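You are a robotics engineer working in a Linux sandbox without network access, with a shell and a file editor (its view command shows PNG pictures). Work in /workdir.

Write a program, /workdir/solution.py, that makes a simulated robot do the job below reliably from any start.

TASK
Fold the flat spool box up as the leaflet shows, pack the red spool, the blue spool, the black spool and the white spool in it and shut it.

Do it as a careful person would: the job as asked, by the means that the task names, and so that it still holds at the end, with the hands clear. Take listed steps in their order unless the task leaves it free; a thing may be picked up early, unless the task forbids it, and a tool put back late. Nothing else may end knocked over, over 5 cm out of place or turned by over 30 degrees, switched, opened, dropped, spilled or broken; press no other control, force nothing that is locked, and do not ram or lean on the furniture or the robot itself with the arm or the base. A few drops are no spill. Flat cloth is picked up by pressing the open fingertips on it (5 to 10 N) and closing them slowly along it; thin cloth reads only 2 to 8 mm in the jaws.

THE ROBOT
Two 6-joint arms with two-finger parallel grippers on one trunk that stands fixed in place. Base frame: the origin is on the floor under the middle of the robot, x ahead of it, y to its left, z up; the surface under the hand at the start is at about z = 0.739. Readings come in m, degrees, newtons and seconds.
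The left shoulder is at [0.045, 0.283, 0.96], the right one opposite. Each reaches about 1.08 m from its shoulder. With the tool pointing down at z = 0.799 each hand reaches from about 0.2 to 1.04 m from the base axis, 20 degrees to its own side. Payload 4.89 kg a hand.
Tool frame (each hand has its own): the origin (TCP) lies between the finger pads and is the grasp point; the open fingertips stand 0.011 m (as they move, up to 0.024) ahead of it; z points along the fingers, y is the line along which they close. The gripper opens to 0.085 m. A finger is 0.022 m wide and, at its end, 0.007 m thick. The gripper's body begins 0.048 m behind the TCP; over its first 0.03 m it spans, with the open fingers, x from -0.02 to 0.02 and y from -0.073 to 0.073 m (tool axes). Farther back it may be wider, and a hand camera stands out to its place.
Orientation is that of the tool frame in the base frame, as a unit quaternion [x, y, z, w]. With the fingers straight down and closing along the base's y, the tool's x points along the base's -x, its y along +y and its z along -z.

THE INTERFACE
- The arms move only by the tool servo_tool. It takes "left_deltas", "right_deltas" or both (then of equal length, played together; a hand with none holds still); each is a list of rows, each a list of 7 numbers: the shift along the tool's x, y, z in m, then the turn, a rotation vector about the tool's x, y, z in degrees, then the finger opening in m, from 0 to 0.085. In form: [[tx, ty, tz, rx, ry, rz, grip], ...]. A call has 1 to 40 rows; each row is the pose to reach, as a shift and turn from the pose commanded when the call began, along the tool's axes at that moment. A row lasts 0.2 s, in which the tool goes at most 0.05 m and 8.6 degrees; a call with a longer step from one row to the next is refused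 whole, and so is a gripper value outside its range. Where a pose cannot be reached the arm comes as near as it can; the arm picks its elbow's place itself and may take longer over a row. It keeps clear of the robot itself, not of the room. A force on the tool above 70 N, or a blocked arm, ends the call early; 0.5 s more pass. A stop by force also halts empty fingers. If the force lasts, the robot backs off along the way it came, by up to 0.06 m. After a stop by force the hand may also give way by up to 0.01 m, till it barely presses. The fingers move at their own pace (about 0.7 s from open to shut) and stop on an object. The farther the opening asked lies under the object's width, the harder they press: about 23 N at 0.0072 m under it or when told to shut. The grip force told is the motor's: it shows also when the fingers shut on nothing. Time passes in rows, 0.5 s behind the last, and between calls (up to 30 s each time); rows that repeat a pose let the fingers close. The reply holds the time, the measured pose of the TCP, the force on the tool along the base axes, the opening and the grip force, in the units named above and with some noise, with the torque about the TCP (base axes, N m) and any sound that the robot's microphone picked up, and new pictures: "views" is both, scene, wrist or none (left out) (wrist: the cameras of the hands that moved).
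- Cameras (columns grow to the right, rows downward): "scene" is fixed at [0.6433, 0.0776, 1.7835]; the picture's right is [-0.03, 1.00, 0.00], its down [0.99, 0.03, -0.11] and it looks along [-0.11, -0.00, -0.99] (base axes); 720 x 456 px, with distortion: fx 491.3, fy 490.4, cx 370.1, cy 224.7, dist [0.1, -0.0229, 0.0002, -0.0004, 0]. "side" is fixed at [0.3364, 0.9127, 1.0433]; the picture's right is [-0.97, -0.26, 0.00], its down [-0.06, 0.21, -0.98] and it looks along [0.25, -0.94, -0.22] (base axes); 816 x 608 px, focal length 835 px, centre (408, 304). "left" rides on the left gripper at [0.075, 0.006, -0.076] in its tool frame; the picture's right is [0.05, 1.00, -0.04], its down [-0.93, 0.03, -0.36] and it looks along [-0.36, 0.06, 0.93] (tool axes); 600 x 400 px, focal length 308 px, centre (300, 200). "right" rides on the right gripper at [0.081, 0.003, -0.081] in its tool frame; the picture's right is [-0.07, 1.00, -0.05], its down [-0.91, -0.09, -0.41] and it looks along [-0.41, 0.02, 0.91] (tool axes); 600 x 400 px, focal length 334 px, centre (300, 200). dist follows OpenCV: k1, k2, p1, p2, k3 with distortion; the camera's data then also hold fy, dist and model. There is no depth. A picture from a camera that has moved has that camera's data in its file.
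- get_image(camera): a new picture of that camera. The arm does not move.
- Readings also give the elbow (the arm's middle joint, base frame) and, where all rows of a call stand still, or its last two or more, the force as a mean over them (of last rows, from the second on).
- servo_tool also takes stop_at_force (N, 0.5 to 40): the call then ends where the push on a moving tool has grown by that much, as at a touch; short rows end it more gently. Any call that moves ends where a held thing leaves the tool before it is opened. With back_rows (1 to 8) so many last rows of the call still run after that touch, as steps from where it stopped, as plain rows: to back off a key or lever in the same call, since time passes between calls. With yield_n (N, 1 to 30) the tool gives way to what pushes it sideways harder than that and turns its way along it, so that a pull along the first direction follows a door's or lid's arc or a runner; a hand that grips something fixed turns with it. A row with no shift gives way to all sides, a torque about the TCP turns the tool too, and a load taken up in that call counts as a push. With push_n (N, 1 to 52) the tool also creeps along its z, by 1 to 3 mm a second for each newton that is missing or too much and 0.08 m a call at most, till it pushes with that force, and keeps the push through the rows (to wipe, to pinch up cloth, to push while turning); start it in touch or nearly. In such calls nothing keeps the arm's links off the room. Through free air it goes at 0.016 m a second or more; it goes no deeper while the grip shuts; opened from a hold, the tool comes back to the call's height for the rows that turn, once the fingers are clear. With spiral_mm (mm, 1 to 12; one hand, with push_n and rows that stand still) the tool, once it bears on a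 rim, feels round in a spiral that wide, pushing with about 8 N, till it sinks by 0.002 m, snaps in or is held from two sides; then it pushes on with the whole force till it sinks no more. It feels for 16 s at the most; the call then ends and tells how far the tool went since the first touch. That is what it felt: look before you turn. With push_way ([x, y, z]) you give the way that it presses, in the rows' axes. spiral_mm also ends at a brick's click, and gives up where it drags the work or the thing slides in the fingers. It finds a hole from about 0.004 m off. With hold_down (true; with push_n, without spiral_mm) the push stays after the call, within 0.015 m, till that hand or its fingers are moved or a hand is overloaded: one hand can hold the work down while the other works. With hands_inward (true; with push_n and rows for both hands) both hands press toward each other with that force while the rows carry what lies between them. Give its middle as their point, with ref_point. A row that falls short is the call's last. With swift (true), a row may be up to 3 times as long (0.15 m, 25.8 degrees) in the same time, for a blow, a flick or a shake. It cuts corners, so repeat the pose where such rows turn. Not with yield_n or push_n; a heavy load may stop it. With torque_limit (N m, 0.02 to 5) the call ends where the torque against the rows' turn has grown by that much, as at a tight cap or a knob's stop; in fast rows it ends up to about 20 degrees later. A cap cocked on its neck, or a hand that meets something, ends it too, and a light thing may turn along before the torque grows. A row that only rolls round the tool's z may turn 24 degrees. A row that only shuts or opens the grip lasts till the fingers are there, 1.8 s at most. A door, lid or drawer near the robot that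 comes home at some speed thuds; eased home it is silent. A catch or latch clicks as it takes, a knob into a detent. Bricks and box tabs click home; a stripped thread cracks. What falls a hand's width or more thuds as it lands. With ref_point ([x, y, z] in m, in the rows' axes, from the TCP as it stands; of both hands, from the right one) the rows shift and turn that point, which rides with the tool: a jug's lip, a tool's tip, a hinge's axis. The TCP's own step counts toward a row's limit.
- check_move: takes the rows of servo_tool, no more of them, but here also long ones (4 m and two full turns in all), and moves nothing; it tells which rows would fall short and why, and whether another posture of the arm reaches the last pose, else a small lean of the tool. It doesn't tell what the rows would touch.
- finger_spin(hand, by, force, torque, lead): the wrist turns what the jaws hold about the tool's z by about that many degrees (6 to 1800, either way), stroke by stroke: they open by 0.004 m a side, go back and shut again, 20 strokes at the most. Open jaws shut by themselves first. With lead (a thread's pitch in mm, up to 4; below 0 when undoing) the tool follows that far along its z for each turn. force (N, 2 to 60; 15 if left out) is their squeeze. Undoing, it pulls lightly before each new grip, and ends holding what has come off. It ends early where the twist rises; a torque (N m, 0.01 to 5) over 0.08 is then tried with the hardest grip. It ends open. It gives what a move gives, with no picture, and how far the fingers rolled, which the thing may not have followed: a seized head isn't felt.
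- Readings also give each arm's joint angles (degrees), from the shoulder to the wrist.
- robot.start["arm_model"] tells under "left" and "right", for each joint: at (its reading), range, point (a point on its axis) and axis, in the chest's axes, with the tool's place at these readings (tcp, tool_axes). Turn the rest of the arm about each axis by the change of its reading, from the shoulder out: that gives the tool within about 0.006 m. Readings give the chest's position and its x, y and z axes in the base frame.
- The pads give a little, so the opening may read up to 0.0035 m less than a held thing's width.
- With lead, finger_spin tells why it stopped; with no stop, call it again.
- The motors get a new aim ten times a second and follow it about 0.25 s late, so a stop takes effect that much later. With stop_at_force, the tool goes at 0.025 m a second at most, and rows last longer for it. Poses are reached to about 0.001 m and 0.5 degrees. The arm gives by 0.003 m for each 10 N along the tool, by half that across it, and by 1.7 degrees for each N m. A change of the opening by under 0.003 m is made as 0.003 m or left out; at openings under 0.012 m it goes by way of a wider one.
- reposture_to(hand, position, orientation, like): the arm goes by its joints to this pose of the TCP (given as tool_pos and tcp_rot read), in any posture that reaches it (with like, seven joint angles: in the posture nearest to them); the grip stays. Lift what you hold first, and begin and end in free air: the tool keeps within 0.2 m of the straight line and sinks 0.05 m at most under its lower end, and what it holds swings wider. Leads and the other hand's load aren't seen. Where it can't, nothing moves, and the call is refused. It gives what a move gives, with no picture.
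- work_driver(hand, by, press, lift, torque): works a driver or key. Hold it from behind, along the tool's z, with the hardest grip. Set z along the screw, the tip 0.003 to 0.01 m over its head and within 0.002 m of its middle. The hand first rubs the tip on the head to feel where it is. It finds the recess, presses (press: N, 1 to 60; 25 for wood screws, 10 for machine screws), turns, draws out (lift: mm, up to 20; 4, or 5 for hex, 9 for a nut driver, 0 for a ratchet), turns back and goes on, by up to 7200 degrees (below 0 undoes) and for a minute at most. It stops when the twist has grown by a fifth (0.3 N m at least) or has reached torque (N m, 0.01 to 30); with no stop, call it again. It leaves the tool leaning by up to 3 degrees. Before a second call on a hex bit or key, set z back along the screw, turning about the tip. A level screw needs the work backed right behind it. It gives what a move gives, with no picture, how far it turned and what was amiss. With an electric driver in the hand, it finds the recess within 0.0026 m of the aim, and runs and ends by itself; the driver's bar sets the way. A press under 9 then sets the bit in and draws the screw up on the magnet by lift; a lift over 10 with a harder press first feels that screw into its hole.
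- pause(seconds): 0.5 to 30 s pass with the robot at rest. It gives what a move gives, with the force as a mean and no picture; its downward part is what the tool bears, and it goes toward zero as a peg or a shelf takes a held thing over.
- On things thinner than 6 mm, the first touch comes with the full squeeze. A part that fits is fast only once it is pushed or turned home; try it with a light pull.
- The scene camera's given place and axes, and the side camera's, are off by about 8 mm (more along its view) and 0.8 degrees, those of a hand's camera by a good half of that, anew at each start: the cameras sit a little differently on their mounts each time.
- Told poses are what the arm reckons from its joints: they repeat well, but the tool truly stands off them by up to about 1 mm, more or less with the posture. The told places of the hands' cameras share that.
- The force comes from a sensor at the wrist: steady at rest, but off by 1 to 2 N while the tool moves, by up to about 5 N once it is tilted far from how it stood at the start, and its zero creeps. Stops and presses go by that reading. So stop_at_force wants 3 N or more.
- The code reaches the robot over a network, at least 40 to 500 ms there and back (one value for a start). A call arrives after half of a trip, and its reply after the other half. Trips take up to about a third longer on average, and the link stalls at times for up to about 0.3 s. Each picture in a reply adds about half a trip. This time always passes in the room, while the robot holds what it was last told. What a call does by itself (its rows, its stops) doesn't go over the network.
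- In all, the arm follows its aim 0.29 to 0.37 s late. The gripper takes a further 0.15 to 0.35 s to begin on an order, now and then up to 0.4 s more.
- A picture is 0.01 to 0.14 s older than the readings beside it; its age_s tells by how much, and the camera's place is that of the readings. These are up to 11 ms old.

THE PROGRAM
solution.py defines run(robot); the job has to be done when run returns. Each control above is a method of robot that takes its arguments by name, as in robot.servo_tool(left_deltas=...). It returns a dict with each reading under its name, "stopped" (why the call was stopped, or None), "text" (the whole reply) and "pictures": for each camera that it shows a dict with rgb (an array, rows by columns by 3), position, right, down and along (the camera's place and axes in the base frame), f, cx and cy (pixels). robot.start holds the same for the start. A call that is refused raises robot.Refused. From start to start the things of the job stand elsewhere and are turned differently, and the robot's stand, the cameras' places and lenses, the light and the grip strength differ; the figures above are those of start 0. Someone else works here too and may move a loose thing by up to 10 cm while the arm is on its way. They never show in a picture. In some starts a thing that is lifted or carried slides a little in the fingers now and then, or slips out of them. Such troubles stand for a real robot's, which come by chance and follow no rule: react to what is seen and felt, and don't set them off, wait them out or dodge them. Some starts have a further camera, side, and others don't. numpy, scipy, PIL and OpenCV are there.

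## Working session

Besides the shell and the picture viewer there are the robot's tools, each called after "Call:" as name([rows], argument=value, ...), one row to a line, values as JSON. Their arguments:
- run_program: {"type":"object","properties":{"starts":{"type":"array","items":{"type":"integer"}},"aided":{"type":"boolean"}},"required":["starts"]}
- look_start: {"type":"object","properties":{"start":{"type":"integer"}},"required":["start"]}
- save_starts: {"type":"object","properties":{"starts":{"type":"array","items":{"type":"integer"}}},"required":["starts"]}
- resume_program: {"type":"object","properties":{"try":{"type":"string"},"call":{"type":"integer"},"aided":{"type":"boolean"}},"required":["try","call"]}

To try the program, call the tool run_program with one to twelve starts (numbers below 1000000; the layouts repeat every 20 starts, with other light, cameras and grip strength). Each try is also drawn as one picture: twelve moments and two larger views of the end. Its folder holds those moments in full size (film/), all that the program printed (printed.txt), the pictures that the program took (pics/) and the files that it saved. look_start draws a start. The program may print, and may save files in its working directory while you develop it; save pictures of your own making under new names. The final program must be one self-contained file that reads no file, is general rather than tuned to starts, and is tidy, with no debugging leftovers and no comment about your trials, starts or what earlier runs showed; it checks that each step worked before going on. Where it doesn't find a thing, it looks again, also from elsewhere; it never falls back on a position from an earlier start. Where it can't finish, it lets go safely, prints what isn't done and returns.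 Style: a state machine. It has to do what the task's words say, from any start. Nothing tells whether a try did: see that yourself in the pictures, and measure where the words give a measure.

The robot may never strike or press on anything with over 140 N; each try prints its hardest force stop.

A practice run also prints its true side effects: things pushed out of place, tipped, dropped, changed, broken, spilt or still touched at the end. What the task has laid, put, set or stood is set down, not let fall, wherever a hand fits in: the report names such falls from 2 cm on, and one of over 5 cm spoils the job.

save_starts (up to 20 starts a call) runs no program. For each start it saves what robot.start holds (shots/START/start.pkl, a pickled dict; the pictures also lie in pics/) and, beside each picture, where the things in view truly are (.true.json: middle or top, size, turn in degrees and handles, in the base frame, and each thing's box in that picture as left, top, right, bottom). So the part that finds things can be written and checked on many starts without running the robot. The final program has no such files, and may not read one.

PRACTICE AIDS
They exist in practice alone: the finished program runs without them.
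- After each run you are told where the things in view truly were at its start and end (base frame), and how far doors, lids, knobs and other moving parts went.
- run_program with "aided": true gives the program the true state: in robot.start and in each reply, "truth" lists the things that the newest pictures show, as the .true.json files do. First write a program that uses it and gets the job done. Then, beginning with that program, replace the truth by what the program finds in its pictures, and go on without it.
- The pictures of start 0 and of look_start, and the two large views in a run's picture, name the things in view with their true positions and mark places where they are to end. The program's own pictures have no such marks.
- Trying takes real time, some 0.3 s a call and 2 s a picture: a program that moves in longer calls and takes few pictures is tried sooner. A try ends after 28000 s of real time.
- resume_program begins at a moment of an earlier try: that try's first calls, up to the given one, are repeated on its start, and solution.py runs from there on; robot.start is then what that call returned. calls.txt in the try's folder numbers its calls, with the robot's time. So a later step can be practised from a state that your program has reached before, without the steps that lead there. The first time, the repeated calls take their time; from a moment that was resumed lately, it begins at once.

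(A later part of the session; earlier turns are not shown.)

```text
...........................................................................................................................................................................................................................................................................................................................................................................................................................................................................................................................................................................................................................................................................................................................................................................................................................................................................................................................................................................................................................................................................................................................................................................................................................................................................................................................................................................................................................................................................................................................................................................................................................................................................................................................................................................................................................................................................................................................................................................................................................................................................................................................................................................................................................................................................................................................................................................................................................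........................................................................................................................................................................

start 7: the program ran to its end; ended at 785 s after 335 calls; force stops 0; side effects: none; picture: runs/034_start7/film.png
truly, at the start (base frame, m): flat spool box middle [0.677, -0.178, 0.733], turned 112.0 degrees; red spool middle [0.758, -0.369, 0.744], turned -72.0 degrees; flat spool box inside top [0.675, -0.179, 0.735], turned 112.0 degrees; blue spool middle [0.685, 0.172, 0.744], turned 78.0 degrees; black spool middle [0.638, -0.553, 0.744], turned 132.0 degrees; white spool middle [0.566, 0.15, 0.744], turned -107.0 degrees; flat spool box left back ear middle [0.616, -0.311, 0.733], turned to 0.0 degrees (shut 90.0, open 0.0); flat spool box left side middle [0.714, -0.272, 0.733], turned to -0.0 degrees (shut 90.0, open 0.0); flat spool box left lid wing middle [0.516, -0.342, 0.733], turned to 0.0 degrees (shut 90.0, open 0.0); flat spool box right side middle [0.639, -0.084, 0.733], turned to 0.0 degrees (shut 90.0, open 0.0); flat spool box back wall middle [0.578, -0.218, 0.733], turned to -0.0 degrees (shut 90.0, open 0.0); flat spool box left front ear middle [0.814, -0.232, 0.733], turned to -0.0 degrees (shut 90.0, open 0.0); flat spool box right back ear middle [0.541, -0.124, 0.733], turned to 0.0 degrees (shut 90.0, open 0.0); flat spool box right front ear middle [0.739, -0.044, 0.733], turned to 0.0 degrees (shut 90.0, open 0.0); flat spool box lid middle [0.484, -0.255, 0.733], turned to -0.0 degrees (shut 90.0, open 0.0); leaflet middle [0.984, -0.21, 0.865], turned -103.0 degrees
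truly, at the end (base frame, m): flat spool box middle [0.678, 0.07, 0.733], turned -178.0 degrees; flat spool box inside top [0.678, 0.069, 0.735], turned -178.0 degrees; white spool middle [0.713, 0.104, 0.747], turned -60.0 degrees
truly, parts that move: flat spool box left back ear turns from 90 (shut) to 0 (open) degrees: 0 at the start, -26.4 to 143.5 on the way, 90 at the end; flat spool box left side turns from 90 (shut) to 0 (open) degrees: -0 at the start, -0 to 145.3 on the way, 88.9 at the end; flat spool box left lid wing turns from 90 (shut) to 0 (open) degrees: 0 at the start, 0 to 99.7 on the way, 86.9 at the end; flat spool box right side turns from 90 (shut) to 0 (open) degrees: 0 at the start, 0 to 146.6 on the way, 88.9 at the end; flat spool box back wall turns from 90 (shut) to 0 (open) degrees: -0 at the start, -0.6 to 90.6 on the way, 90.6 at the end; flat spool box left front ear turns from 90 (shut) to 0 (open) degrees: -0 at the start, -26.5 to 143.7 on the way, 89.5 at the end; flat spool box right back ear turns from 90 (shut) to 0 (open) degrees: 0 at the start, -28.6 to 144.3 on the way, 90 at the end; flat spool box right front ear turns from 90 (shut) to 0 (open) degrees: 0 at the start, -28.7 to 141.4 on the way, 89.5 at the end
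................................................................................................................................................................................................................................................................................................................................................................................................................................................................................................................................................................................................................................................................................................................................................................................................................................................................................................................................................................................................................................................................................................................................................................................................................................................................................................................................................................................................................................................................................................................................................................................................................................................................................................................................................................................................................................................................................................................................................................................................................................................................................................................................................................................................................................................................................................................................................................................................................................................................................................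...................................................................................................

start 12: the program ran to its end; ended at 926 s after 355 calls; force stops 0; side effects: none; picture: runs/034_start12/film.png
truly, at the start (base frame, m): flat spool box middle [0.635, 0.108, 0.737], turned -9.0 degrees; red spool middle [0.616, -0.148, 0.747], turned -87.0 degrees; flat spool box inside top [0.635, 0.11, 0.739], turned -9.0 degrees; blue spool middle [0.889, 0.515, 0.747], turned 79.0 degrees; black spool middle [0.684, -0.114, 0.747], turned -88.0 degrees; white spool middle [0.693, 0.461, 0.747], turned 106.0 degrees; flat spool box inner wall middle [0.612, -0.042, 0.737], turned to 0.0 degrees (shut 90.0, open 0.0); flat spool box wall top middle [0.615, -0.02, 0.737], turned to 0.0 degrees (shut 90.0, open 0.0); flat spool box front wall middle [0.619, 0.003, 0.737], turned to -0.0 degrees (shut 90.0, open 0.0); flat spool box right front ear middle [0.718, -0.013, 0.737], turned to 0.0 degrees (shut 90.0, open 0.0); flat spool box lid flap middle [0.681, 0.408, 0.737], turned to 0.0 degrees (shut 90.0, open 0.0); flat spool box left front ear middle [0.519, 0.017, 0.737], turned to 0.0 degrees (shut 90.0, open 0.0); flat spool box left lid wing middle [0.576, 0.329, 0.737], turned to 0.0 degrees (shut 90.0, open 0.0); flat spool box right side middle [0.735, 0.093, 0.737], turned to 0.0 degrees (shut 90.0, open 0.0); flat spool box lid middle [0.666, 0.313, 0.737], turned to 0.0 degrees (shut 90.0, open 0.0); flat spool box left side middle [0.535, 0.123, 0.737], turned to 0.0 degrees (shut 90.0, open 0.0)
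truly, at the end (base frame, m): black spool middle [0.646, -0.103, 0.75], turned -43.0 degrees; flat spool box back wall middle [0.679, 0.017, 0.757], turned to 88.0 degrees (shut 90.0, open 0.0); flat spool box lid middle [0.678, -0.062, 0.792], turned to 81.1 degrees (shut 90.0, open 0.0); flat spool box right lid wing middle [0.756, -0.069, 0.778], turned to 86.9 degrees (shut 90.0, open 0.0); flat spool box left lid wing middle [0.6, -0.067, 0.778], turned to 86.9 degrees (shut 90.0, open 0.0); flat spool box right side middle [0.76, -0.071, 0.757], turned to 89.5 degrees (shut 90.0, open 0.0); flat spool box left side middle [0.596, -0.069, 0.757], turned to 89.5 degrees (shut 90.0, open 0.0); flat spool box lid flap middle [0.677, -0.147, 0.793], turned to 83.1 degrees (shut 90.0, open 0.0); flat spool box wall top middle [0.677, -0.154, 0.776], turned to 95.0 degrees (shut 90.0, open 0.0); leaflet middle [1.02, 0.198, 0.868], turned -72.0 degrees; flat spool box front wall middle [0.677, -0.157, 0.757], turned to 89.2 degrees (shut 90.0, open 0.0)
truly, parts that move: flat spool box inner wall turns from 90 (shut) to 0 (open) degrees: 0 at the start, 0 to 105.2 on the way, 83.9 at the end; flat spool box wall top turns from 90 (shut) to 0 (open) degrees: 0 at the start, 0 to 95.2 on the way, 95 at the end; flat spool box front wall turns from 90 (shut) to 0 (open) degrees: -0 at the start, -0 to 91.3 on the way, 89.2 at the end; flat spool box right front ear turns from 90 (shut) to 0 (open) degrees: 0 at the start, -17.7 to 144.8 on the way, 89.5 at the end; flat spool box lid flap turns from 90 (shut) to 0 (open) degrees: 0 at the start, 0 to 148.8 on the way, 83.1 at the end; flat spool box left front ear turns from 90 (shut) to 0 (open) degrees: 0 at the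 start, -31.7 to 142 on the way, 89.5 at the end; flat spool box left lid wing turns from 90 (shut) to 0 (open) degrees: 0 at the start, 0 to 99.9 on the way, 86.9 at the end; flat spool box right side turns from 90 (shut) to 0 (open) degrees: 0 at the start, 0 to 142.2 on the way, 89.5 at the end
.....................................................................................................................................................................................................................................................................................................................................................................................................................................................................................................................................................................................................................................................................................................................................................................................................................................................................................................................................................................................................................................................................................................................................................................................................................................................................................................................................................................................................................................................................................................................................................................................................................................................................................................................................................................................................................................................................................................................................................................................................................................................................................................................................................................................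..............................................................................................................................................................................................................................................................................................................................................................................................................

start 17: the program ran to its end; ended at 108 s after 65 calls; force stops 0; side effects: blue spool is still touched; picture: runs/034_start17/film.png
truly, at the start (base frame, m): flat spool box middle [0.59, 0.014, 0.747], turned -31.0 degrees; red spool middle [0.508, -0.199, 0.757], turned 176.0 degrees; flat spool box inside top [0.591, 0.015, 0.748], turned -31.0 degrees; blue spool middle [0.845, 0.257, 0.757], turned -155.0 degrees; black spool middle [0.528, 0.299, 0.757], turned 144.0 degrees; white spool middle [0.741, -0.316, 0.757], turned -164.0 degrees; flat spool box left lid wing middle [0.619, 0.241, 0.747], turned to 0.0 degrees (shut 90.0, open 0.0); flat spool box left back ear middle [0.557, 0.156, 0.747], turned to 0.0 degrees (shut 90.0, open 0.0); flat spool box lid middle [0.696, 0.192, 0.747], turned to 0.0 degrees (shut 90.0, open 0.0); flat spool box lid flap middle [0.746, 0.274, 0.747], turned to 0.0 degrees (shut 90.0, open 0.0); flat spool box right front ear middle [0.621, -0.13, 0.747], turned to 0.0 degrees (shut 90.0, open 0.0); flat spool box back wall middle [0.644, 0.105, 0.747], turned to -0.0 degrees (shut 90.0, open 0.0); flat spool box left side middle [0.503, 0.066, 0.747], turned to 0.0 degrees (shut 90.0, open 0.0); flat spool box inner wall middle [0.512, -0.116, 0.747], turned to 0.0 degrees (shut 90.0, open 0.0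); flat spool box right lid wing middle [0.776, 0.147, 0.747], turned to 0.0 degrees (shut 90.0, open 0.0); flat spool box wall top middle [0.524, -0.097, 0.747], turned to 0.0 degrees (shut 90.0, open 0.0)
truly, at the end (base frame, m): flat spool box middle [0.59, 0.014, 0.747], turned -31.0 degrees; red spool middle [0.493, -0.284, 0.757], turned 176.0 degrees; flat spool box inside top [0.591, 0.015, 0.748], turned -31.0 degrees; blue spool middle [0.57, -0.352, 0.768], turned -155.0 degrees; black spool middle [0.528, 0.299, 0.757], turned 144.0 degrees; white spool middle [0.741, -0.316, 0.757], turned -164.0 degrees; flat spool box right front ear middle [0.621, -0.13, 0.747], turned to 0.0 degrees (shut 90.0, open 0.0); flat spool box inner wall middle [0.512, -0.116, 0.747], turned to 0.0 degrees (shut 90.0, open 0.0); flat spool box wall top middle [0.524, -0.097, 0.747], turned to 0.0 degrees (shut 90.0, open 0.0); flat spool box front wall middle [0.535, -0.078, 0.747], turned to -0.0 degrees (shut 90.0, open 0.0); flat spool box right side middle [0.677, -0.038, 0.747], turned to 0.0 degrees (shut 90.0, open 0.0); flat spool box left front ear middle [0.448, -0.027, 0.747], turned to 0.0 degrees (shut 90.0, open 0.0); flat spool box left side middle [0.503, 0.066, 0.747], turned to 0.0 degrees (shut 90.0, open 0.0); flat spool box right back ear middle [0.731, 0.052, 0.747], turned to 0.0 degrees (shut 90.0, open 0.0)
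truly, parts that move: flat spool box left lid wing turns from 90 (shut) to 0 (open) degrees: 0 at the start, 0 to 0 on the way, 0 at the end; flat spool box left back ear turns from 90 (shut) to 0 (open) degrees: 0 at the start, 0 to 0 on the way, 0 at the end; flat spool box lid turns from 90 (shut) to 0 (open) degrees: 0 at the start, 0 to 0 on the way, 0 at the end; flat spool box lid flap turns from 90 (shut) to 0 (open) degrees: 0 at the start, 0 to 0 on the way, 0 at the end; flat spool box right front ear turns from 90 (shut) to 0 (open) degrees: 0 at the start, 0 to 0 on the way, 0 at the end; flat spool box back wall turns from 90 (shut) to 0 (open) degrees: -0 at the start, -0 to -0 on the way, -0 at the end; flat spool box left side turns from 90 (shut) to 0 (open) degrees: 0 at the start, 0 to 0 on the way, 0 at the end; flat spool box inner wall turns from 90 (shut) to 0 (open) degrees: 0 at the start, 0 to 0 on the way, 0 at the end
.............................................................................................................................................................................................................................................................................................................................................................................................................................................................................................................................................................................................................................................................................................................................................................................................................................................................................................................................................................................................................................................................................................................................................................................................................................................................................................................................................................................................................................................................................................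......................................................................................................................................................................................................................................................................................................................................................................................................................................................................................................................................................................................................................................................................................................................................................................................................................................................................................................................................................................................................................................................................................................

start 5: the program ran to its end; ended at 964 s after 319 calls; force stops 0; side effects: reel box is still touched; picture: runs/034_start5/film.png
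truly, at the start (base frame, m): flat spool box middle [0.621, 0.051, 0.744], turned 52.0 degrees; red spool middle [0.614, -0.256, 0.754], turned -16.0 degrees; flat spool box inside top [0.619, 0.052, 0.745], turned 52.0 degrees; blue spool middle [0.558, 0.622, 0.754], turned 150.0 degrees; black spool middle [0.706, -0.259, 0.754], turned -30.0 degrees; white spool middle [0.499, 0.484, 0.754], turned 103.0 degrees; flat spool box left front ear middle [0.644, -0.094, 0.744], turned to 0.0 degrees (shut 90.0, open 0.0); flat spool box left side middle [0.559, -0.029, 0.744], turned to 0.0 degrees (shut 90.0, open 0.0); flat spool box inner wall middle [0.741, -0.041, 0.744], turned to 0.0 degrees (shut 90.0, open 0.0); flat spool box wall top middle [0.723, -0.028, 0.744], turned to 0.0 degrees (shut 90.0, open 0.0); flat spool box front wall middle [0.705, -0.014, 0.744], turned to -0.0 degrees (shut 90.0, open 0.0); flat spool box right lid wing middle [0.511, 0.252, 0.744], turned to 0.0 degrees (shut 90.0, open 0.0); flat spool box right back ear middle [0.599, 0.196, 0.744], turned to 0.0 degrees (shut 90.0, open 0.0); leaflet middle [0.896, 0.233, 0.875], turned -71.0 degrees; flat spool box right side middle [0.683, 0.131, 0.744], turned to 0.0 degrees (shut 90.0, open 0.0); flat spool box left back ear middle [0.476, 0.036, 0.744], turned to 0.0 degrees (shut 90.0, open 0.0)
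truly, at the end (base frame, m): flat spool box middle [0.624, -0.07, 0.744], turned -1.0 degrees; red spool middle [0.521, -0.304, 0.754], turned -16.0 degrees; flat spool box inside top [0.624, -0.068, 0.745], turned -1.0 degrees; blue spool middle [0.835, -0.195, 0.754], turned 151.0 degrees; black spool middle [0.74, -0.293, 0.754], turned -29.0 degrees; white spool middle [0.866, -0.111, 0.754], turned 111.0 degrees; flat spool box back wall middle [0.627, 0.036, 0.744], turned to 0.3 degrees (shut 90.0, open 0.0); flat spool box right back ear middle [0.715, 0.033, 0.762], turned to -9.3 degrees (shut 90.0, open 0.0); flat spool box left back ear middle [0.535, 0.037, 0.761], turned to -12.6 degrees (shut 90.0, open 0.0); flat spool box right side middle [0.709, -0.072, 0.763], turned to 80.3 degrees (shut 90.0, open 0.0); flat spool box left side middle [0.538, -0.068, 0.763], turned to 75.1 degrees (shut 90.0, open 0.0); flat spool box inner wall middle [0.622, -0.171, 0.788], turned to 34.8 degrees (shut 90.0, open 0.0); flat spool box lid middle [0.629, 0.137, 0.744], turned to -0.3 degrees (shut 90.0, open 0.0); flat spool box wall top middle [0.622, -0.186, 0.772], turned to 63.0 degrees (shut 90.0, open 0.0); flat spool box right front ear middle [0.683, -0.154, 0.767], turned to 91.4 degrees (shut 90.0, open 0.0); flat spool box front wall middle [0.622, -0.172, 0.756], turned to 40.1 degrees (shut 90.0, open 0.0)
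truly, parts that move: flat spool box left front ear turns from 90 (shut) to 0 (open) degrees: 0 at the start, -28.1 to 0 on the way, -14.4 at the end; flat spool box left side turns from 90 (shut) to 0 (open) degrees: 0 at the start, 0 to 146.4 on the way, 75.1 at the end; flat spool box inner wall turns from 90 (shut) to 0 (open) degrees: 0 at the start, 0 to 109.9 on the way, 34.8 at the end; flat spool box wall top turns from 90 (shut) to 0 (open) degrees: 0 at the start, 0 to 114 on the way, 63 at the end; flat spool box front wall turns from 90 (shut) to 0 (open) degrees: -0 at the start, -0.1 to 89.9 on the way, 40.1 at the end; flat spool box right lid wing turns from 90 (shut) to 0 (open) degrees: 0 at the start, 0 to 0 on the way, 0 at the end; flat spool box right back ear turns from 90 (shut) to 0 (open) degrees: 0 at the start, -22.8 to 0.4 on the way, -9.3 at the end; flat spool box right side turns from 90 (shut) to 0 (open) degrees: 0 at the start, 0 to 144 on the way, 80.3 at the end
.......................................................................................................................................................................................................................................................................................................................................................................................................................................................................................................................................................................................................................................................................................................................................................................................................................................................................................................................................................................................................................................................................................................................................................................................................................................................................................................................................................................................................................................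............................................................................................................................................................................................................................................................................................................................................................................................................................................................................................................................................................................................................................................................................................................................................................................................................................................................................................................................................................................................................................................................................................................................................................

start 0: the program ran to its end; ended at 852 s after 331 calls; force stops 0; side effects: none; picture: runs/034_start0/film.png
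truly, at the start (base frame, m): flat spool box middle [0.633, 0.008, 0.741], turned -13.0 degrees; red spool middle [0.571, 0.399, 0.751], turned -99.0 degrees; flat spool box inside top [0.633, 0.01, 0.742], turned -13.0 degrees; blue spool middle [0.74, -0.238, 0.751], turned 87.0 degrees; black spool middle [0.503, 0.286, 0.751], turned -131.0 degrees; white spool middle [0.525, -0.241, 0.751], turned -79.0 degrees; flat spool box inner wall middle [0.598, -0.139, 0.741], turned to 0.0 degrees (shut 90.0, open 0.0); flat spool box wall top middle [0.603, -0.117, 0.741], turned to 0.0 degrees (shut 90.0, open 0.0); flat spool box front wall middle [0.609, -0.095, 0.741], turned to -0.0 degrees (shut 90.0, open 0.0); flat spool box right front ear middle [0.707, -0.119, 0.741], turned to 0.0 degrees (shut 90.0, open 0.0); flat spool box left lid wing middle [0.592, 0.234, 0.741], turned to 0.0 degrees (shut 90.0, open 0.0); flat spool box left back ear middle [0.559, 0.134, 0.741], turned to 0.0 degrees (shut 90.0, open 0.0); flat spool box left front ear middle [0.51, -0.073, 0.741], turned to 0.0 degrees (shut 90.0, open 0.0); flat spool box right side middle [0.732, -0.015, 0.741], turned to 0.0 degrees (shut 90.0, open 0.0); flat spool box lid middle [0.68, 0.21, 0.741], turned to 0.0 degrees (shut 90.0, open 0.0); flat spool box back wall middle [0.657, 0.112, 0.741], turned to -0.0 degrees (shut 90.0, open 0.0)
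truly, at the end (base frame, m): flat spool box middle [0.626, -0.069, 0.741], turned -1.0 degrees; flat spool box inside top [0.626, -0.067, 0.742], turned -1.0 degrees
truly, parts that move: flat spool box inner wall turns from 90 (shut) to 0 (open) degrees: 0 at the start, 0 to 103.4 on the way, 95.9 at the end; flat spool box wall top turns from 90 (shut) to 0 (open) degrees: 0 at the start, 0 to 87.1 on the way, 83 at the end; flat spool box front wall turns from 90 (shut) to 0 (open) degrees: -0 at the start, -0 to 91 on the way, 89.3 at the end; flat spool box right front ear turns from 90 (shut) to 0 (open) degrees: 0 at the start, -21.7 to 143.4 on the way, 89.5 at the end; flat spool box left lid wing turns from 90 (shut) to 0 (open) degrees: 0 at the start, 0 to 100.1 on the way, 87 at the end; flat spool box left back ear turns from 90 (shut) to 0 (open) degrees: 0 at the start, -41.3 to 146.2 on the way, 90 at the end; flat spool box left front ear turns from 90 (shut) to 0 (open) degrees: 0 at the start, -41.3 to 141.4 on the way, 89.5 at the end; flat spool box right side turns from 90 (shut) to 0 (open) degrees: 0 at the start, 0 to 143.6 on the way, 88.8 at the end
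................................................................................................................................................................................................................................................................................................................................................................................................................................................................................................................................................................................................................................................................................................................................................................................................................................................................................................................................................................................................................................................................................................................................................................................................................................................................................................................................................................................................................................................................................................................................................................................................................................................................................................................................................................................................................................................................................................................................................................................................................................................................................................................................................................................................................................................................................................................................................................................................................................................................................................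...................................................................................................

start 1: the program ran to its end; ended at 793 s after 327 calls; force stops 0; side effects: none; picture: runs/034_start1/film.png
truly, at the start (base frame, m): flat spool box middle [0.712, -0.035, 0.746], turned 22.0 degrees; red spool middle [0.678, -0.382, 0.756], turned 11.0 degrees; flat spool box inside top [0.711, -0.034, 0.748], turned 22.0 degrees; blue spool middle [0.66, 0.407, 0.756], turned -33.0 degrees; black spool middle [0.85, 0.394, 0.756], turned 96.0 degrees; white spool middle [0.915, -0.216, 0.756], turned -173.0 degrees; flat spool box lid flap middle [0.6, 0.247, 0.746], turned to 0.0 degrees (shut 90.0, open 0.0); flat spool box left front ear middle [0.658, -0.172, 0.746], turned to 0.0 degrees (shut 90.0, open 0.0); flat spool box right lid wing middle [0.72, 0.194, 0.746], turned to 0.0 degrees (shut 90.0, open 0.0); flat spool box left side middle [0.618, -0.072, 0.746], turned to 0.0 degrees (shut 90.0, open 0.0); flat spool box lid middle [0.636, 0.158, 0.746], turned to 0.0 degrees (shut 90.0, open 0.0); flat spool box front wall middle [0.751, -0.134, 0.746], turned to -0.0 degrees (shut 90.0, open 0.0); flat spool box wall top middle [0.759, -0.155, 0.746], turned to 0.0 degrees (shut 90.0, open 0.0); flat spool box inner wall middle [0.768, -0.176, 0.746], turned to 0.0 degrees (shut 90.0, open 0.0); flat spool box left lid wing middle [0.549, 0.126, 0.746], turned to 0.0 degrees (shut 90.0, open 0.0); flat spool box right back ear middle [0.767, 0.1, 0.746], turned to 0.0 degrees (shut 90.0, open 0.0)
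truly, at the end (base frame, m): flat spool box middle [0.707, -0.069, 0.746], turned -1.0 degrees; red spool middle [0.674, -0.033, 0.759], turned -36.0 degrees; blue spool middle [0.744, -0.033, 0.759], turned 9.0 degrees; black spool middle [0.675, -0.099, 0.759], turned 141.0 degrees; white spool middle [0.743, -0.105, 0.759], turned 141.0 degrees; flat spool box lid middle [0.707, -0.06, 0.812], turned to 71.1 degrees (shut 90.0, open 0.0); flat spool box back wall middle [0.709, 0.017, 0.766], turned to 89.7 degrees (shut 90.0, open 0.0); flat spool box right lid wing middle [0.785, -0.069, 0.799], turned to 85.9 degrees (shut 90.0, open 0.0); flat spool box left lid wing middle [0.629, -0.065, 0.799], turned to 85.9 degrees (shut 90.0, open 0.0); flat spool box lid flap middle [0.706, -0.141, 0.824], turned to 92.7 degrees (shut 90.0, open 0.0); flat spool box right side middle [0.789, -0.071, 0.766], turned to 88.4 degrees (shut 90.0, open 0.0); flat spool box left side middle [0.625, -0.068, 0.766], turned to 88.4 degrees (shut 90.0, open 0.0); leaflet middle [1.028, 0.136, 0.878], turned -96.0 degrees; flat spool box wall top middle [0.705, -0.153, 0.786], turned to 82.0 degrees (shut 90.0, open 0.0); flat spool box inner wall middle [0.705, -0.149, 0.767], turned to 96.8 degrees (shut 90.0, open 0.0); flat spool box front wall middle [0.705, -0.156, 0.766], turned to 89.3 degrees (shut 90.0, open 0.0)
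truly, parts that move: flat spool box lid flap turns from 90 (shut) to 0 (open) degrees: 0 at the start, 0 to 155.1 on the way, 92.7 at the end; flat spool box left front ear turns from 90 (shut) to 0 (open) degrees: 0 at the start, -31.5 to 141.3 on the way, 89.5 at the end; flat spool box right lid wing turns from 90 (shut) to 0 (open) degrees: 0 at the start, 0 to 99.2 on the way, 85.9 at the end; flat spool box left side turns from 90 (shut) to 0 (open) degrees: 0 at the start, 0 to 147.2 on the way, 88.4 at the end; flat spool box lid turns from 90 (shut) to 0 (open) degrees: 0 at the start, 0 to 71.6 on the way, 71.1 at the end; flat spool box front wall turns from 90 (shut) to 0 (open) degrees: -0 at the start, -0 to 91.2 on the way, 89.3 at the end; flat spool box wall top turns from 90 (shut) to 0 (open) degrees: 0 at the start, 0 to 88 on the way, 82 at the end; flat spool box inner wall turns from 90 (shut) to 0 (open) degrees: 0 at the start, 0 to 106.6 on the way, 96.8 at the end
...............................................................................................................................................................................................................................................................................................................................................................................................................................................................................................................................................................................................................................................................................................................................................................................................................................................................................................................................................................................................................................................................................................................................................................................................................................................................................................................................................................................................................................................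....................................................................................................................................................................................................................................................................................................................................................................................................................................................................................................................................................................................................................................................................................................................................................................................................................................................................................................................................................................................................................................................................................................................................................

start 3: the program ran to its end; ended at 450 s after 208 calls; force stops 0; side effects: reel box is still touched; picture: runs/034_start3/film.png
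truly, at the start (base frame, m): flat spool box middle [0.53, 0.004, 0.737], turned 15.0 degrees; red spool middle [0.594, 0.386, 0.748], turned 104.0 degrees; flat spool box inside top [0.529, 0.006, 0.738], turned 15.0 degrees; blue spool middle [0.809, -0.15, 0.748], turned 151.0 degrees; black spool middle [0.681, -0.221, 0.748], turned 6.0 degrees; white spool middle [0.702, 0.457, 0.748], turned 113.0 degrees; leaflet middle [0.897, 0.17, 0.868], turned -77.0 degrees; flat spool box inner wall middle [0.568, -0.143, 0.737], turned to 0.0 degrees (shut 90.0, open 0.0); flat spool box wall top middle [0.563, -0.121, 0.737], turned to 0.0 degrees (shut 90.0, open 0.0); flat spool box right lid wing middle [0.565, 0.23, 0.737], turned to 0.0 degrees (shut 90.0, open 0.0); flat spool box right front ear middle [0.655, -0.074, 0.737], turned to 0.0 degrees (shut 90.0, open 0.0); flat spool box front wall middle [0.557, -0.099, 0.737], turned to -0.0 degrees (shut 90.0, open 0.0); flat spool box right back ear middle [0.6, 0.132, 0.737], turned to 0.0 degrees (shut 90.0, open 0.0); flat spool box left front ear middle [0.46, -0.126, 0.737], turned to 0.0 degrees (shut 90.0, open 0.0); flat spool box right side middle [0.628, 0.03, 0.737], turned to 0.0 degrees (shut 90.0, open 0.0); flat spool box lid middle [0.477, 0.204, 0.737], turned to 0.0 degrees (shut 90.0, open 0.0)
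truly, at the end (base frame, m): flat spool box middle [0.625, -0.07, 0.737], turned 0.0 degrees; red spool middle [0.491, -0.279, 0.748], turned 103.0 degrees; flat spool box inside top [0.625, -0.068, 0.738], turned 0.0 degrees; blue spool middle [0.837, -0.18, 0.748], turned 151.0 degrees; black spool middle [0.751, -0.281, 0.748], turned 6.0 degrees; white spool middle [0.564, -0.355, 0.748], turned 113.0 degrees; flat spool box back wall middle [0.625, 0.036, 0.737], turned to 0.0 degrees (shut 90.0, open 0.0); flat spool box right back ear middle [0.716, 0.035, 0.754], turned to -11.6 degrees (shut 90.0, open 0.0); flat spool box left back ear middle [0.534, 0.035, 0.754], turned to -14.2 degrees (shut 90.0, open 0.0); flat spool box left side middle [0.539, -0.07, 0.756], turned to 76.5 degrees (shut 90.0, open 0.0); flat spool box right side middle [0.712, -0.07, 0.756], turned to 75.0 degrees (shut 90.0, open 0.0); flat spool box lid middle [0.626, 0.137, 0.737], turned to -0.0 degrees (shut 90.0, open 0.0); flat spool box inner wall middle [0.625, -0.189, 0.771], turned to 9.0 degrees (shut 90.0, open 0.0); flat spool box wall top middle [0.625, -0.194, 0.749], turned to 81.9 degrees (shut 90.0, open 0.0); flat spool box front wall middle [0.625, -0.176, 0.741], turned to 13.1 degrees (shut 90.0, open 0.0); flat spool box right lid wing middle [0.718, 0.139, 0.737], turned to -0.0 degrees (shut 90.0, open 0.0)
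truly, parts that move: flat spool box inner wall turns from 90 (shut) to 0 (open) degrees: 0 at the start, 0 to 24.1 on the way, 9 at the end; flat spool box wall top turns from 90 (shut) to 0 (open) degrees: 0 at the start, 0 to 155.6 on the way, 81.9 at the end; flat spool box right lid wing turns from 90 (shut) to 0 (open) degrees: 0 at the start, 0 to 0 on the way, -0 at the end; flat spool box right front ear turns from 90 (shut) to 0 (open) degrees: 0 at the start, -26.1 to 0 on the way, -12.2 at the end; flat spool box front wall turns from 90 (shut) to 0 (open) degrees: -0 at the start, -0 to 86.8 on the way, 13.1 at the end; flat spool box right back ear turns from 90 (shut) to 0 (open) degrees: 0 at the start, -26 to 0 on the way, -11.6 at the end; flat spool box left front ear turns from 90 (shut) to 0 (open) degrees: 0 at the start, -30.6 to 0 on the way, -14.8 at the end; flat spool box right side turns from 90 (shut) to 0 (open) degrees: 0 at the start, 0 to 145.2 on the way, 75 at the end
....................................................................................................................................................................................................................................................................................................................................................................................................................................................................................................................................................................................................................................................................................................................................................................................................................................................................................................................................................................................................................................................................................................................................................................................................................................................................................................................................................................................................................................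...............................................................................................................................................................................................................................................................................................................................................................................................................................................................................................................................................................................................................................................................................................................................................................................................................................................................................................................................................................................................................................................................................................................................................................

start 8: the program ran to its end; ended at 550 s after 216 calls; force stops 1, the hardest at 70 N; side effects: reel box is still touched; picture: runs/034_start8/film.png
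truly, at the start (base frame, m): flat spool box middle [0.665, -0.031, 0.733], turned 36.0 degrees; red spool middle [0.662, -0.301, 0.744], turned 128.0 degrees; flat spool box inside top [0.664, -0.029, 0.735], turned 36.0 degrees; blue spool middle [0.778, -0.37, 0.744], turned 89.0 degrees; black spool middle [0.573, 0.493, 0.744], turned 43.0 degrees; white spool middle [0.518, 0.33, 0.744], turned -134.0 degrees; flat spool box right lid wing middle [0.617, 0.193, 0.733], turned to 0.0 degrees (shut 90.0, open 0.0); flat spool box left front ear middle [0.646, -0.177, 0.733], turned to 0.0 degrees (shut 90.0, open 0.0); flat spool box right back ear middle [0.685, 0.114, 0.733], turned to 0.0 degrees (shut 90.0, open 0.0); flat spool box inner wall middle [0.753, -0.154, 0.733], turned to 0.0 degrees (shut 90.0, open 0.0); flat spool box wall top middle [0.74, -0.136, 0.733], turned to 0.0 degrees (shut 90.0, open 0.0); flat spool box lid middle [0.544, 0.138, 0.733], turned to 0.0 degrees (shut 90.0, open 0.0); flat spool box front wall middle [0.727, -0.117, 0.733], turned to -0.0 degrees (shut 90.0, open 0.0); flat spool box lid flap middle [0.487, 0.216, 0.733], turned to 0.0 degrees (shut 90.0, open 0.0); flat spool box back wall middle [0.603, 0.056, 0.733], turned to -0.0 degrees (shut 90.0, open 0.0); flat spool box left side middle [0.583, -0.09, 0.733], turned to 0.0 degrees (shut 90.0, open 0.0)
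truly, at the end (base frame, m): flat spool box middle [0.624, -0.07, 0.733], turned -1.0 degrees; red spool middle [0.721, -0.301, 0.744], turned 127.0 degrees; flat spool box inside top [0.624, -0.069, 0.735], turned -1.0 degrees; blue spool middle [0.778, -0.37, 0.744], turned 89.0 degrees; black spool middle [0.536, -0.288, 0.744], turned 43.0 degrees; white spool middle [0.829, -0.243, 0.744], turned -134.0 degrees; flat spool box back wall middle [0.626, 0.036, 0.734], turned to 0.0 degrees (shut 90.0, open 0.0); flat spool box inner wall middle [0.621, -0.201, 0.765], turned to 1.4 degrees (shut 90.0, open 0.0); flat spool box wall top middle [0.621, -0.196, 0.743], turned to 68.7 degrees (shut 90.0, open 0.0); flat spool box right back ear middle [0.714, 0.033, 0.752], turned to -11.3 degrees (shut 90.0, open 0.0); flat spool box left back ear middle [0.536, 0.036, 0.752], turned to -16.0 degrees (shut 90.0, open 0.0); flat spool box front wall middle [0.622, -0.176, 0.736], turned to 8.4 degrees (shut 90.0, open 0.0); flat spool box right side middle [0.708, -0.072, 0.753], turned to 82.3 degrees (shut 90.0, open 0.0); flat spool box left side middle [0.541, -0.069, 0.753], turned to 85.4 degrees (shut 90.0, open 0.0); flat spool box left front ear middle [0.532, -0.175, 0.752], turned to -16.5 degrees (shut 90.0, open 0.0); flat spool box right front ear middle [0.682, -0.157, 0.756], turned to 84.7 degrees (shut 90.0, open 0.0)
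truly, parts that move: flat spool box right lid wing turns from 90 (shut) to 0 (open) degrees: 0 at the start, 0 to 0 on the way, 0 at the end; flat spool box left front ear turns from 90 (shut) to 0 (open) degrees: 0 at the start, -33.6 to 0 on the way, -16.5 at the end; flat spool box right back ear turns from 90 (shut) to 0 (open) degrees: 0 at the start, -25.6 to 0 on the way, -11.3 at the end; flat spool box inner wall turns from 90 (shut) to 0 (open) degrees: 0 at the start, 0 to 14.9 on the way, 1.4 at the end; flat spool box wall top turns from 90 (shut) to 0 (open) degrees: 0 at the start, 0 to 127.9 on the way, 68.7 at the end; flat spool box lid turns from 90 (shut) to 0 (open) degrees: 0 at the start, 0 to 0 on the way, -0 at the end; flat spool box front wall turns from 90 (shut) to 0 (open) degrees: -0 at the start, -0.1 to 19 on the way, 8.4 at the end; flat spool box lid flap turns from 90 (shut) to 0 (open) degrees: 0 at the start, 0 to 0 on the way, 0 at the end
............................................................................................................................................................................................................................................................................................................................................................................................................................................................................................................................................................................................................................................................................................................................................................................................................................................................................................................................................................................................................................................................................................................................................................................................................................................................................................................................................................................................................................................................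.......................................................................................................................................................................................................................................................................................................................................................................................................................................................................................................................................................................................................................................................................................................................................................................................................................................................................................................................................................................................................................................................................................................................................
```

```bash
cd /workdir && python3 dev/sum.py 034 | cut -c1-420
```

```text
### 034_start0 maxerr [1.6 0.9 0.2] cov 0.73 at 625.4 -68.8 358.8 side+=86 side-=89 frontE+=85 frontE-=85/83 front=43 backE+=85 backE-=85/87 back=38/36 wing+=59 wing-=56 flap=86 lid=90
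    The box is folded, packed and shut. | end 329 851.5 last ['== shut call 307 t 786']
### 034_start1 maxerr [0.7 1.5 0.2] cov 0.18 at 707.1 -70.5 -1.3 side+=86 side-=88 frontE+=85 frontE-=85 front=43/45 backE+=85 backE-=85 back=38/36 wing+=59 wing-=56 flap=93 98:backE+=-15/-8 325:back=36/90 325:lid=4/71 325:wing+=57/86 325:wing-=56/86
    While trying to shut the lid: the left hand fell short of its aim | TROUBLE 325 the box is not where it was | end 325 791.9 last ['== shut call 323 t 786']
      150 384 roll_front stopped in row 3 (right hand): the held thing left the tool; 
      152 388 roll_front stopped in row 3 (right hand): the held thing left the tool; 
      310 765 lower_lid ['left hand out of reach, approached as far as the arm can: row 3 (row 3: joint 3 at its end (1 is at the shoulder); short by 0.007 m and 0.0 degrees)']
      312 768 let_go ['left hand out of reach, approached as far as the arm can: row 2 (row 2: joint 3 at its end (1 is at the shoulder); short by 0.012 m and 0.0 degrees)']
### 034_start12 maxerr [1.7 1.2 0.3] cov 0.41 at 679.4 -71.1 359.4 side+=86/84 side-=88 frontE+=85 frontE-=85 front=44/46 backE+=85 backE-=85 back=38/36 wing+=66 wing-=55 flap=85 105:frontE+=-15/-6 105:backE+=-15/-6 167:backE+=-13/-6 254:wing+=64/55 281:wing+=62/55 353:back=34/88
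    While trying to shut the lid: the left hand fell short of its aim | While trying to shut the lid: the left hand fell short of its aim | TROUBLE 353 the box is not where it was | end 353 924.8 last ['== shut call 351 t 919']
      157 427 roll_front stopped in row 3 (right hand): the held thing left the tool; 
      160 433 roll_front stopped in row 3 (right hand): the held thing left the tool; 
      244 673 crimp_flap stopped in row 3 (left hand): the held thing left the tool;  
      340 898 let_go stopped in row 5 (left hand): the held thing left the tool;  
### 034_start17 maxerr [0.1 0.3 0.1] cov  at 589.4 13.5 329.  
    While trying to move the spools out of the way: the white spool is not where it was | TROUBLE 63 the left hand fell short of its aim | end 63 107.5 last ['== clear call 47 t 71']
      63 108 carry_through ['left hand out of reach, approached as far as the arm can: row 30 (row 30: joint 3 at its end (1 is at the shoulder); short by 0.013 m and 0.0 degrees)']
### 034_start2 maxerr [1.9 1.3 0.4] cov 0.70 at 623.7 70.4 180.7 side+=86 side-=89 frontE+=85 frontE-=94 front=42 177:side+=90/79 177:frontE+=90/116 194:front=25/16 194:side+=90/75 248:front=25/14
    While trying to roll the inner wall over and lock its tabs: the inner wall does not stay rolled over | TROUBLE 299 the inner wall does not stay rolled over | end 299 667.9 last ['== roll call 224 t 514']
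      157 386 roll_front stopped in row 1 (left hand): the held thing left the tool;  
      215 499 let_go stopped in row 3 (right hand): the held thing left the tool; 
### 034_start3 maxerr [3.5 1.1 1. ] cov 0.49 at 621.7 -69.2 -1.  side+=87 side-=88 frontE+=92/-12 frontE-=94 front=47/43 122:frontE+=92/-12 137:side+=87/76 155:front=29/21 155:side+=90/75 155:side-=90/76 172:front=27/14
    While trying to move the spools out of the way: the left hand fell short of its aim | TROUBLE 206 the inner wall does not stay rolled over | end 206 449.4 last ['== roll call 137 t 309']
      60 120 carry_through ['left hand out of reach, approached as far as the arm can: row 36 (row 36: joint 3 at its end (1 is at the shoulder); short by 0.009 m and 0.0 degrees)']
      63 124 release ['left hand out of reach, approached as far as the arm can: row 2 (row 2: joint 3 at its end (1 is at the shoulder); short by 0.02 m and 0.0 degrees)']
      65 126 let_go ['left hand out of reach, approached as far as the arm can: row 3 (row 3: joint 3 at its end (1 is at the shoulder); short by 0.012 m and 0.0 degrees)']
### 034_start4 maxerr [1.4 1.3 0.4] cov 0.19 at 706.2 70.6 181.4 side+=87 side-=88 frontE+=85/83 frontE-=85 front=46 backE+=85 backE-=85 back=37 wing+=59 wing-=56 flap=94 199:backE+=102/85 344:back=33/91 344:lid=7/71 344:wing+=56/86 344:backE+=102/90 344:wing-=56/86
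    While trying to shut the lid: the right hand fell short of its aim | TROUBLE 344 the box is not where it was | end 344 815.6 last ['== shut call 342 t 810']
      329 790 lower_lid ['right hand out of reach, approached as far as the arm can: row 3 (row 3: joint 3 at its end (1 is at the shoulder); short by 0.006 m and 0.0 degrees)']
      333 795 let_go ['right hand out of reach, approached as far as the arm can: row 2 (row 2: joint 3 at its end (1 is at the shoulder); short by 0.015 m and 0.0 degrees)']
### 034_start5 maxerr [1.2 0.7 0.3] cov 0.53 at 625.4 -69.7 -1.  side+=87 side-=88 frontE+=85 frontE-=94 front=42 178:side-=90/76
    The white spool slipped out of the fingers. | While trying to roll the inner wall over and lock its tabs: the inner wall does not stay rolled over | TROUBLE 317 the inner wall does not stay rolled over | end 317 962.5 last ['== roll call 242 t 684']
      51 98 carry_through stopped in row 8 (left hand): the held thing left the tool;  
      271 794 roll_front stopped in row 3 (right hand): the held thing left the tool; 
### 034_start7 maxerr [2.  1.6 0.5] cov 0.71 at 678.9 70.3 181.5 side+=87 side-=88 frontE+=85 frontE-=85 front=45 backE+=85 backE-=85 back=38/36 wing+=66 wing-=56 flap=93 lid=90 256:wing+=65/55 283:wing+=63/55 332:backE+=81/90
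    The box is folded, packed and shut. | end 333 784.8 last ['== shut call 311 t 724']
### 034_start8 maxerr [0.4 0.4 0.1] cov 0.73 at 623.4 -69.9 -1.  side+=87 side-=89 frontE+=85 frontE-=94 front=52
    While trying to roll the inner wall over and lock its tabs: the inner wall does not stay rolled over | TROUBLE 214 a hand was stopped on its way: stopped in row 10 (right hand): the force on the tool passed its limit at 70 N (the readings are from after the stop); the comm | end 214 548.4 last ['== roll call 206 t 526']
      197 508 let_go stopped in row 4 (left hand): the held thing left the tool;  
      214 548 roll_front stopped in row 10 (right hand): the force on the tool passed 
```

```bash
cd /workdir && awk '$1>=310 && $1<=341' runs/034_start12/log.txt | grep -v overview | cut -c1-200; echo; grep -v '^\.\.\.' runs/034_start17/printed.txt | cut -c1-220; awk '$1>=25 && $1<=36' runs/034_start17/log.txt | cut -c1-120; grep -h "^{" runs/034*/printed.txt | cut -c1-200
```

```text
310 829 spot_spool ser r[ 579.8 -288. 101.1] F[ 0.6 -0.4 0.9] g85.2  
311 829 spot_spool get  
312 831 grasp_spool ser r[ 581.4 -285.4 49.5] F[ 0.3 -0.2 0.8] g69.2  
313 834 grasp_spool ser r[ 581.9 -285.5 4.6] F[ 1.2 -0.1 0.8] g69.2  
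314 836 grasp_spool ser r[ 581.8 -285.5 5.6] F[-0.2 -0.1 0.2] g51.7  
315 839 carry_through ser r[ 712.7 -234.4 20.4] F[ 0.7 -0.8 -0.7] g51.7  
316 839 look get  
317 842 carry_through ser r[ 713.6 -105.1 70.6] F[ 0.9 -0.7 -0.3] g51.7  
318 846 set_down ser r[ 714. -105. 8.6] F[ 0.6 -0.2 1.8] g51.7 stopped in row 3 (right hand): the force on the tool changed 
319 848 release ser r[ 713.9 -105.1 7.5] F[ 0.4 -0.1 0.9] g61.5  
320 850 release ser r[ 713.7 -105.3 80.5] F[ 0.8 -0.1 -0.4] g61.5  
321 852 pack ser r[ 0.3 -200. 120.3] F[0.8 0. 0.4] g61.5  
322 852 look get  
323 852 look get  
324 856 lower_lid ser l[122.7 204.1 199.3] F[-1.1 -0.2 -0.2] g0.0  
325 861 lower_lid ser r[-124. 204.3 198.3] F[ 0.8 -0.1 1.3] g0.0  
326 863 lower_lid ser l[123.3 203.4 118.7] F[-0.8 -0.1 -0.4] g0.0 r[-122.7 204.8 119.1] F[ 0.5 -0.4 0.8] g0.0  
327 866 lower_lid ser l[ 87.8 203.7 119.5] F[4.1 0.8 0.7] g0.0 r[-89. 205.4 118.7] F[-4.3 0.1 0.4] g0.0  
328 874 lower_lid ser l[ 88.2 -41.5 51.5] F[ 1.8 -0.1 0.8] g0.0 r[-89.5 -40.6 50.8] F[-2. -1.4 1.1] g0.0  
329 876 lower_lid ser l[ 88.2 -41.5 51.4] F[ 1.7 -0.4 0.5] g0.0 r[-89.3 -40.6 50.6] F[-3. -1.2 1. ] g0.0  
330 878 lower_lid ser l[105.8 -41.6 50.2] F[-0.9 -0.4 -0.5] g0.0 r[-106.6 -40.6 51.1] F[ 1. -0.6 0.9] g0.0  
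331 880 lower_lid ser l[104.9 -41.9 111. ] F[-0.5 -0.2 -1. ] g0.0 r[-106.7 -40.6 110.9] F[ 0.7 -0.4 0.3] g0.0  
332 883 tuck_flap ser r[ -0.3 -110.2 79.3] F[ 0.8 -0.3 0.9] g0.0  
333 885 tuck_flap ser l[ 0.8 -44.9 99.9] F[-0. 0.3 -0.4] g0.0  
334 887 tuck_flap ser l[ 0.2 -45.1 73. ] F[-0.3 -0.8 1.1] g0.0 r[ 0.3 -92.3 50.4] F[ 1. -0.7 0.8] g0.0  
335 888 tuck_flap ser r[ 0.5 -80.7 50.9] F[ 0.9 -1.6 0.5] g0.0  
336 890 tuck_flap ser l[ 0.3 -45.4 68.3] F[-5.4 3.1 20.2] g0.0  
337 892 tuck_flap ser r[ 0.3 -139.9 100.8] F[1.2 0.3 0.5] g0.0  
338 894 tuck_flap ser l[ 0.2 -45.8 67.3] F[-10.9 10.4 48.8] g0.0  
339 897 let_go ser l[ 678.3 -117. 66.3] F[-8.4 7.5 40.8] g10.0  
340 898 let_go ser l[ 677.2 -107.5 93.2] F[-0.4 -0.1 -0.9] g10.0 stopped in row 5 (left hand): the held thing left the tool;  
341 900 let_go ser r[ 677. -215.7 104.9] F[1.2 0. 0.5] g12.1  

== survey call 0 t 0
26 survey z744.8 s1.0004 sup[1216, 3723] err[0.1 0.3 0.1] at[589.4 13.5 329. ]
{'blu': (845, 255, 1.02), 'bla': (528, 295, 1.06), 'red': (507, -198, 1.16), 'whi': (507, -199, 1.21)} [620. -70. 360.]
== clear call 26 t 40
While trying to move the spools out of the way: the white spool is not where it was
== clear call 47 t 71
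TROUBLE 63 the left hand fell short of its aim
end 63 107.5
25 40 survey ser r[622. 80.1 180.9] F[ 1.4 -1.1 -1.4] g85.2  
26 40 survey get  
27 47 spot_spool ser r[ 507.7 -199.6 98.7] F[-0.1 -0.3 0.1] g85.2  
28 47 spot_spool get  
29 49 spot_spool ser r[ 507.8 -199.2 99.9] F[-0.1 -0.2 -0.2] g85.2  
30 49 spot_spool get  
31 52 spot_spool ser r[ 507.3 -199.3 200. ] F[-0.1 -0.3 -0.2] g85.2  
32 52 spot_spool get  
33 54 spot_spool ser r[ 507.9 -199. 100.5] F[-0.1 -0.3 0.3] g85.2  
34 54 spot_spool get  
35 56 spot_spool ser r[ 507.7 -200. 100.5] F[ 0.1 -0.2 0.1] g85.2  
36 56 spot_spool get  
{'bla': (504, 286, 1.05), 'blu': (740, -237, 1.0), 'whi': (525, -240, 1.22), 'red': (570, 399, 1.19)} [620. -70. 360.]
{'whi': (914, -216, 1.2), 'bla': (849, 394, 1.0), 'blu': (659, 406, 1.1), 'red': (675, -376, 1.16)} [700. -70.   0.]
{'whi': (693, 460, 1.22), 'bla': (684, -114, 1.04), 'blu': (890, 514, 1.04), 'red': (614, -148, 1.18)} [670. -70. 360.]
{'blu': (845, 255, 1.02), 'bla': (528, 295, 1.06), 'red': (507, -198, 1.16), 'whi': (507, -199, 1.21)} [620. -70. 360.]
{'bla': (495, 354, 1.07), 'blu': (771, -397, 0.99), 'red': (758, -225, 1.13), 'whi': (647, 304, 1.21)} [620.  70. 180.]
{'bla': (680, -220, 1.0), 'blu': (809, -150, 0.9), 'red': (593, 387, 1.19), 'whi': (702, 457, 1.22)} [620. -70.   0.]
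{'blu': (687, 267, 0.95), 'bla': (707, -345, 1.06), 'red': (822, -252, 1.13), 'whi': (845, 187, 1.21)} [700.  70. 180.]
{'whi': (500, 483, 1.22), 'bla': (705, -256, 1.01), 'red': (612, -255, 1.17), 'blu': (557, 621, 1.08)} [620. -70.   0.]
{'bla': (636, -553, 1.01), 'blu': (684, 171, 1.09), 'red': (755, -367, 1.16), 'whi': (564, 150, 1.23)} [670.  70. 180.]
{'bla': (572, 492, 0.86), 'blu': (776, -370, 1.08), 'red': (662, -300, 1.17), 'whi': (518, 331, 1.23)} [620. -70.   0.]
```

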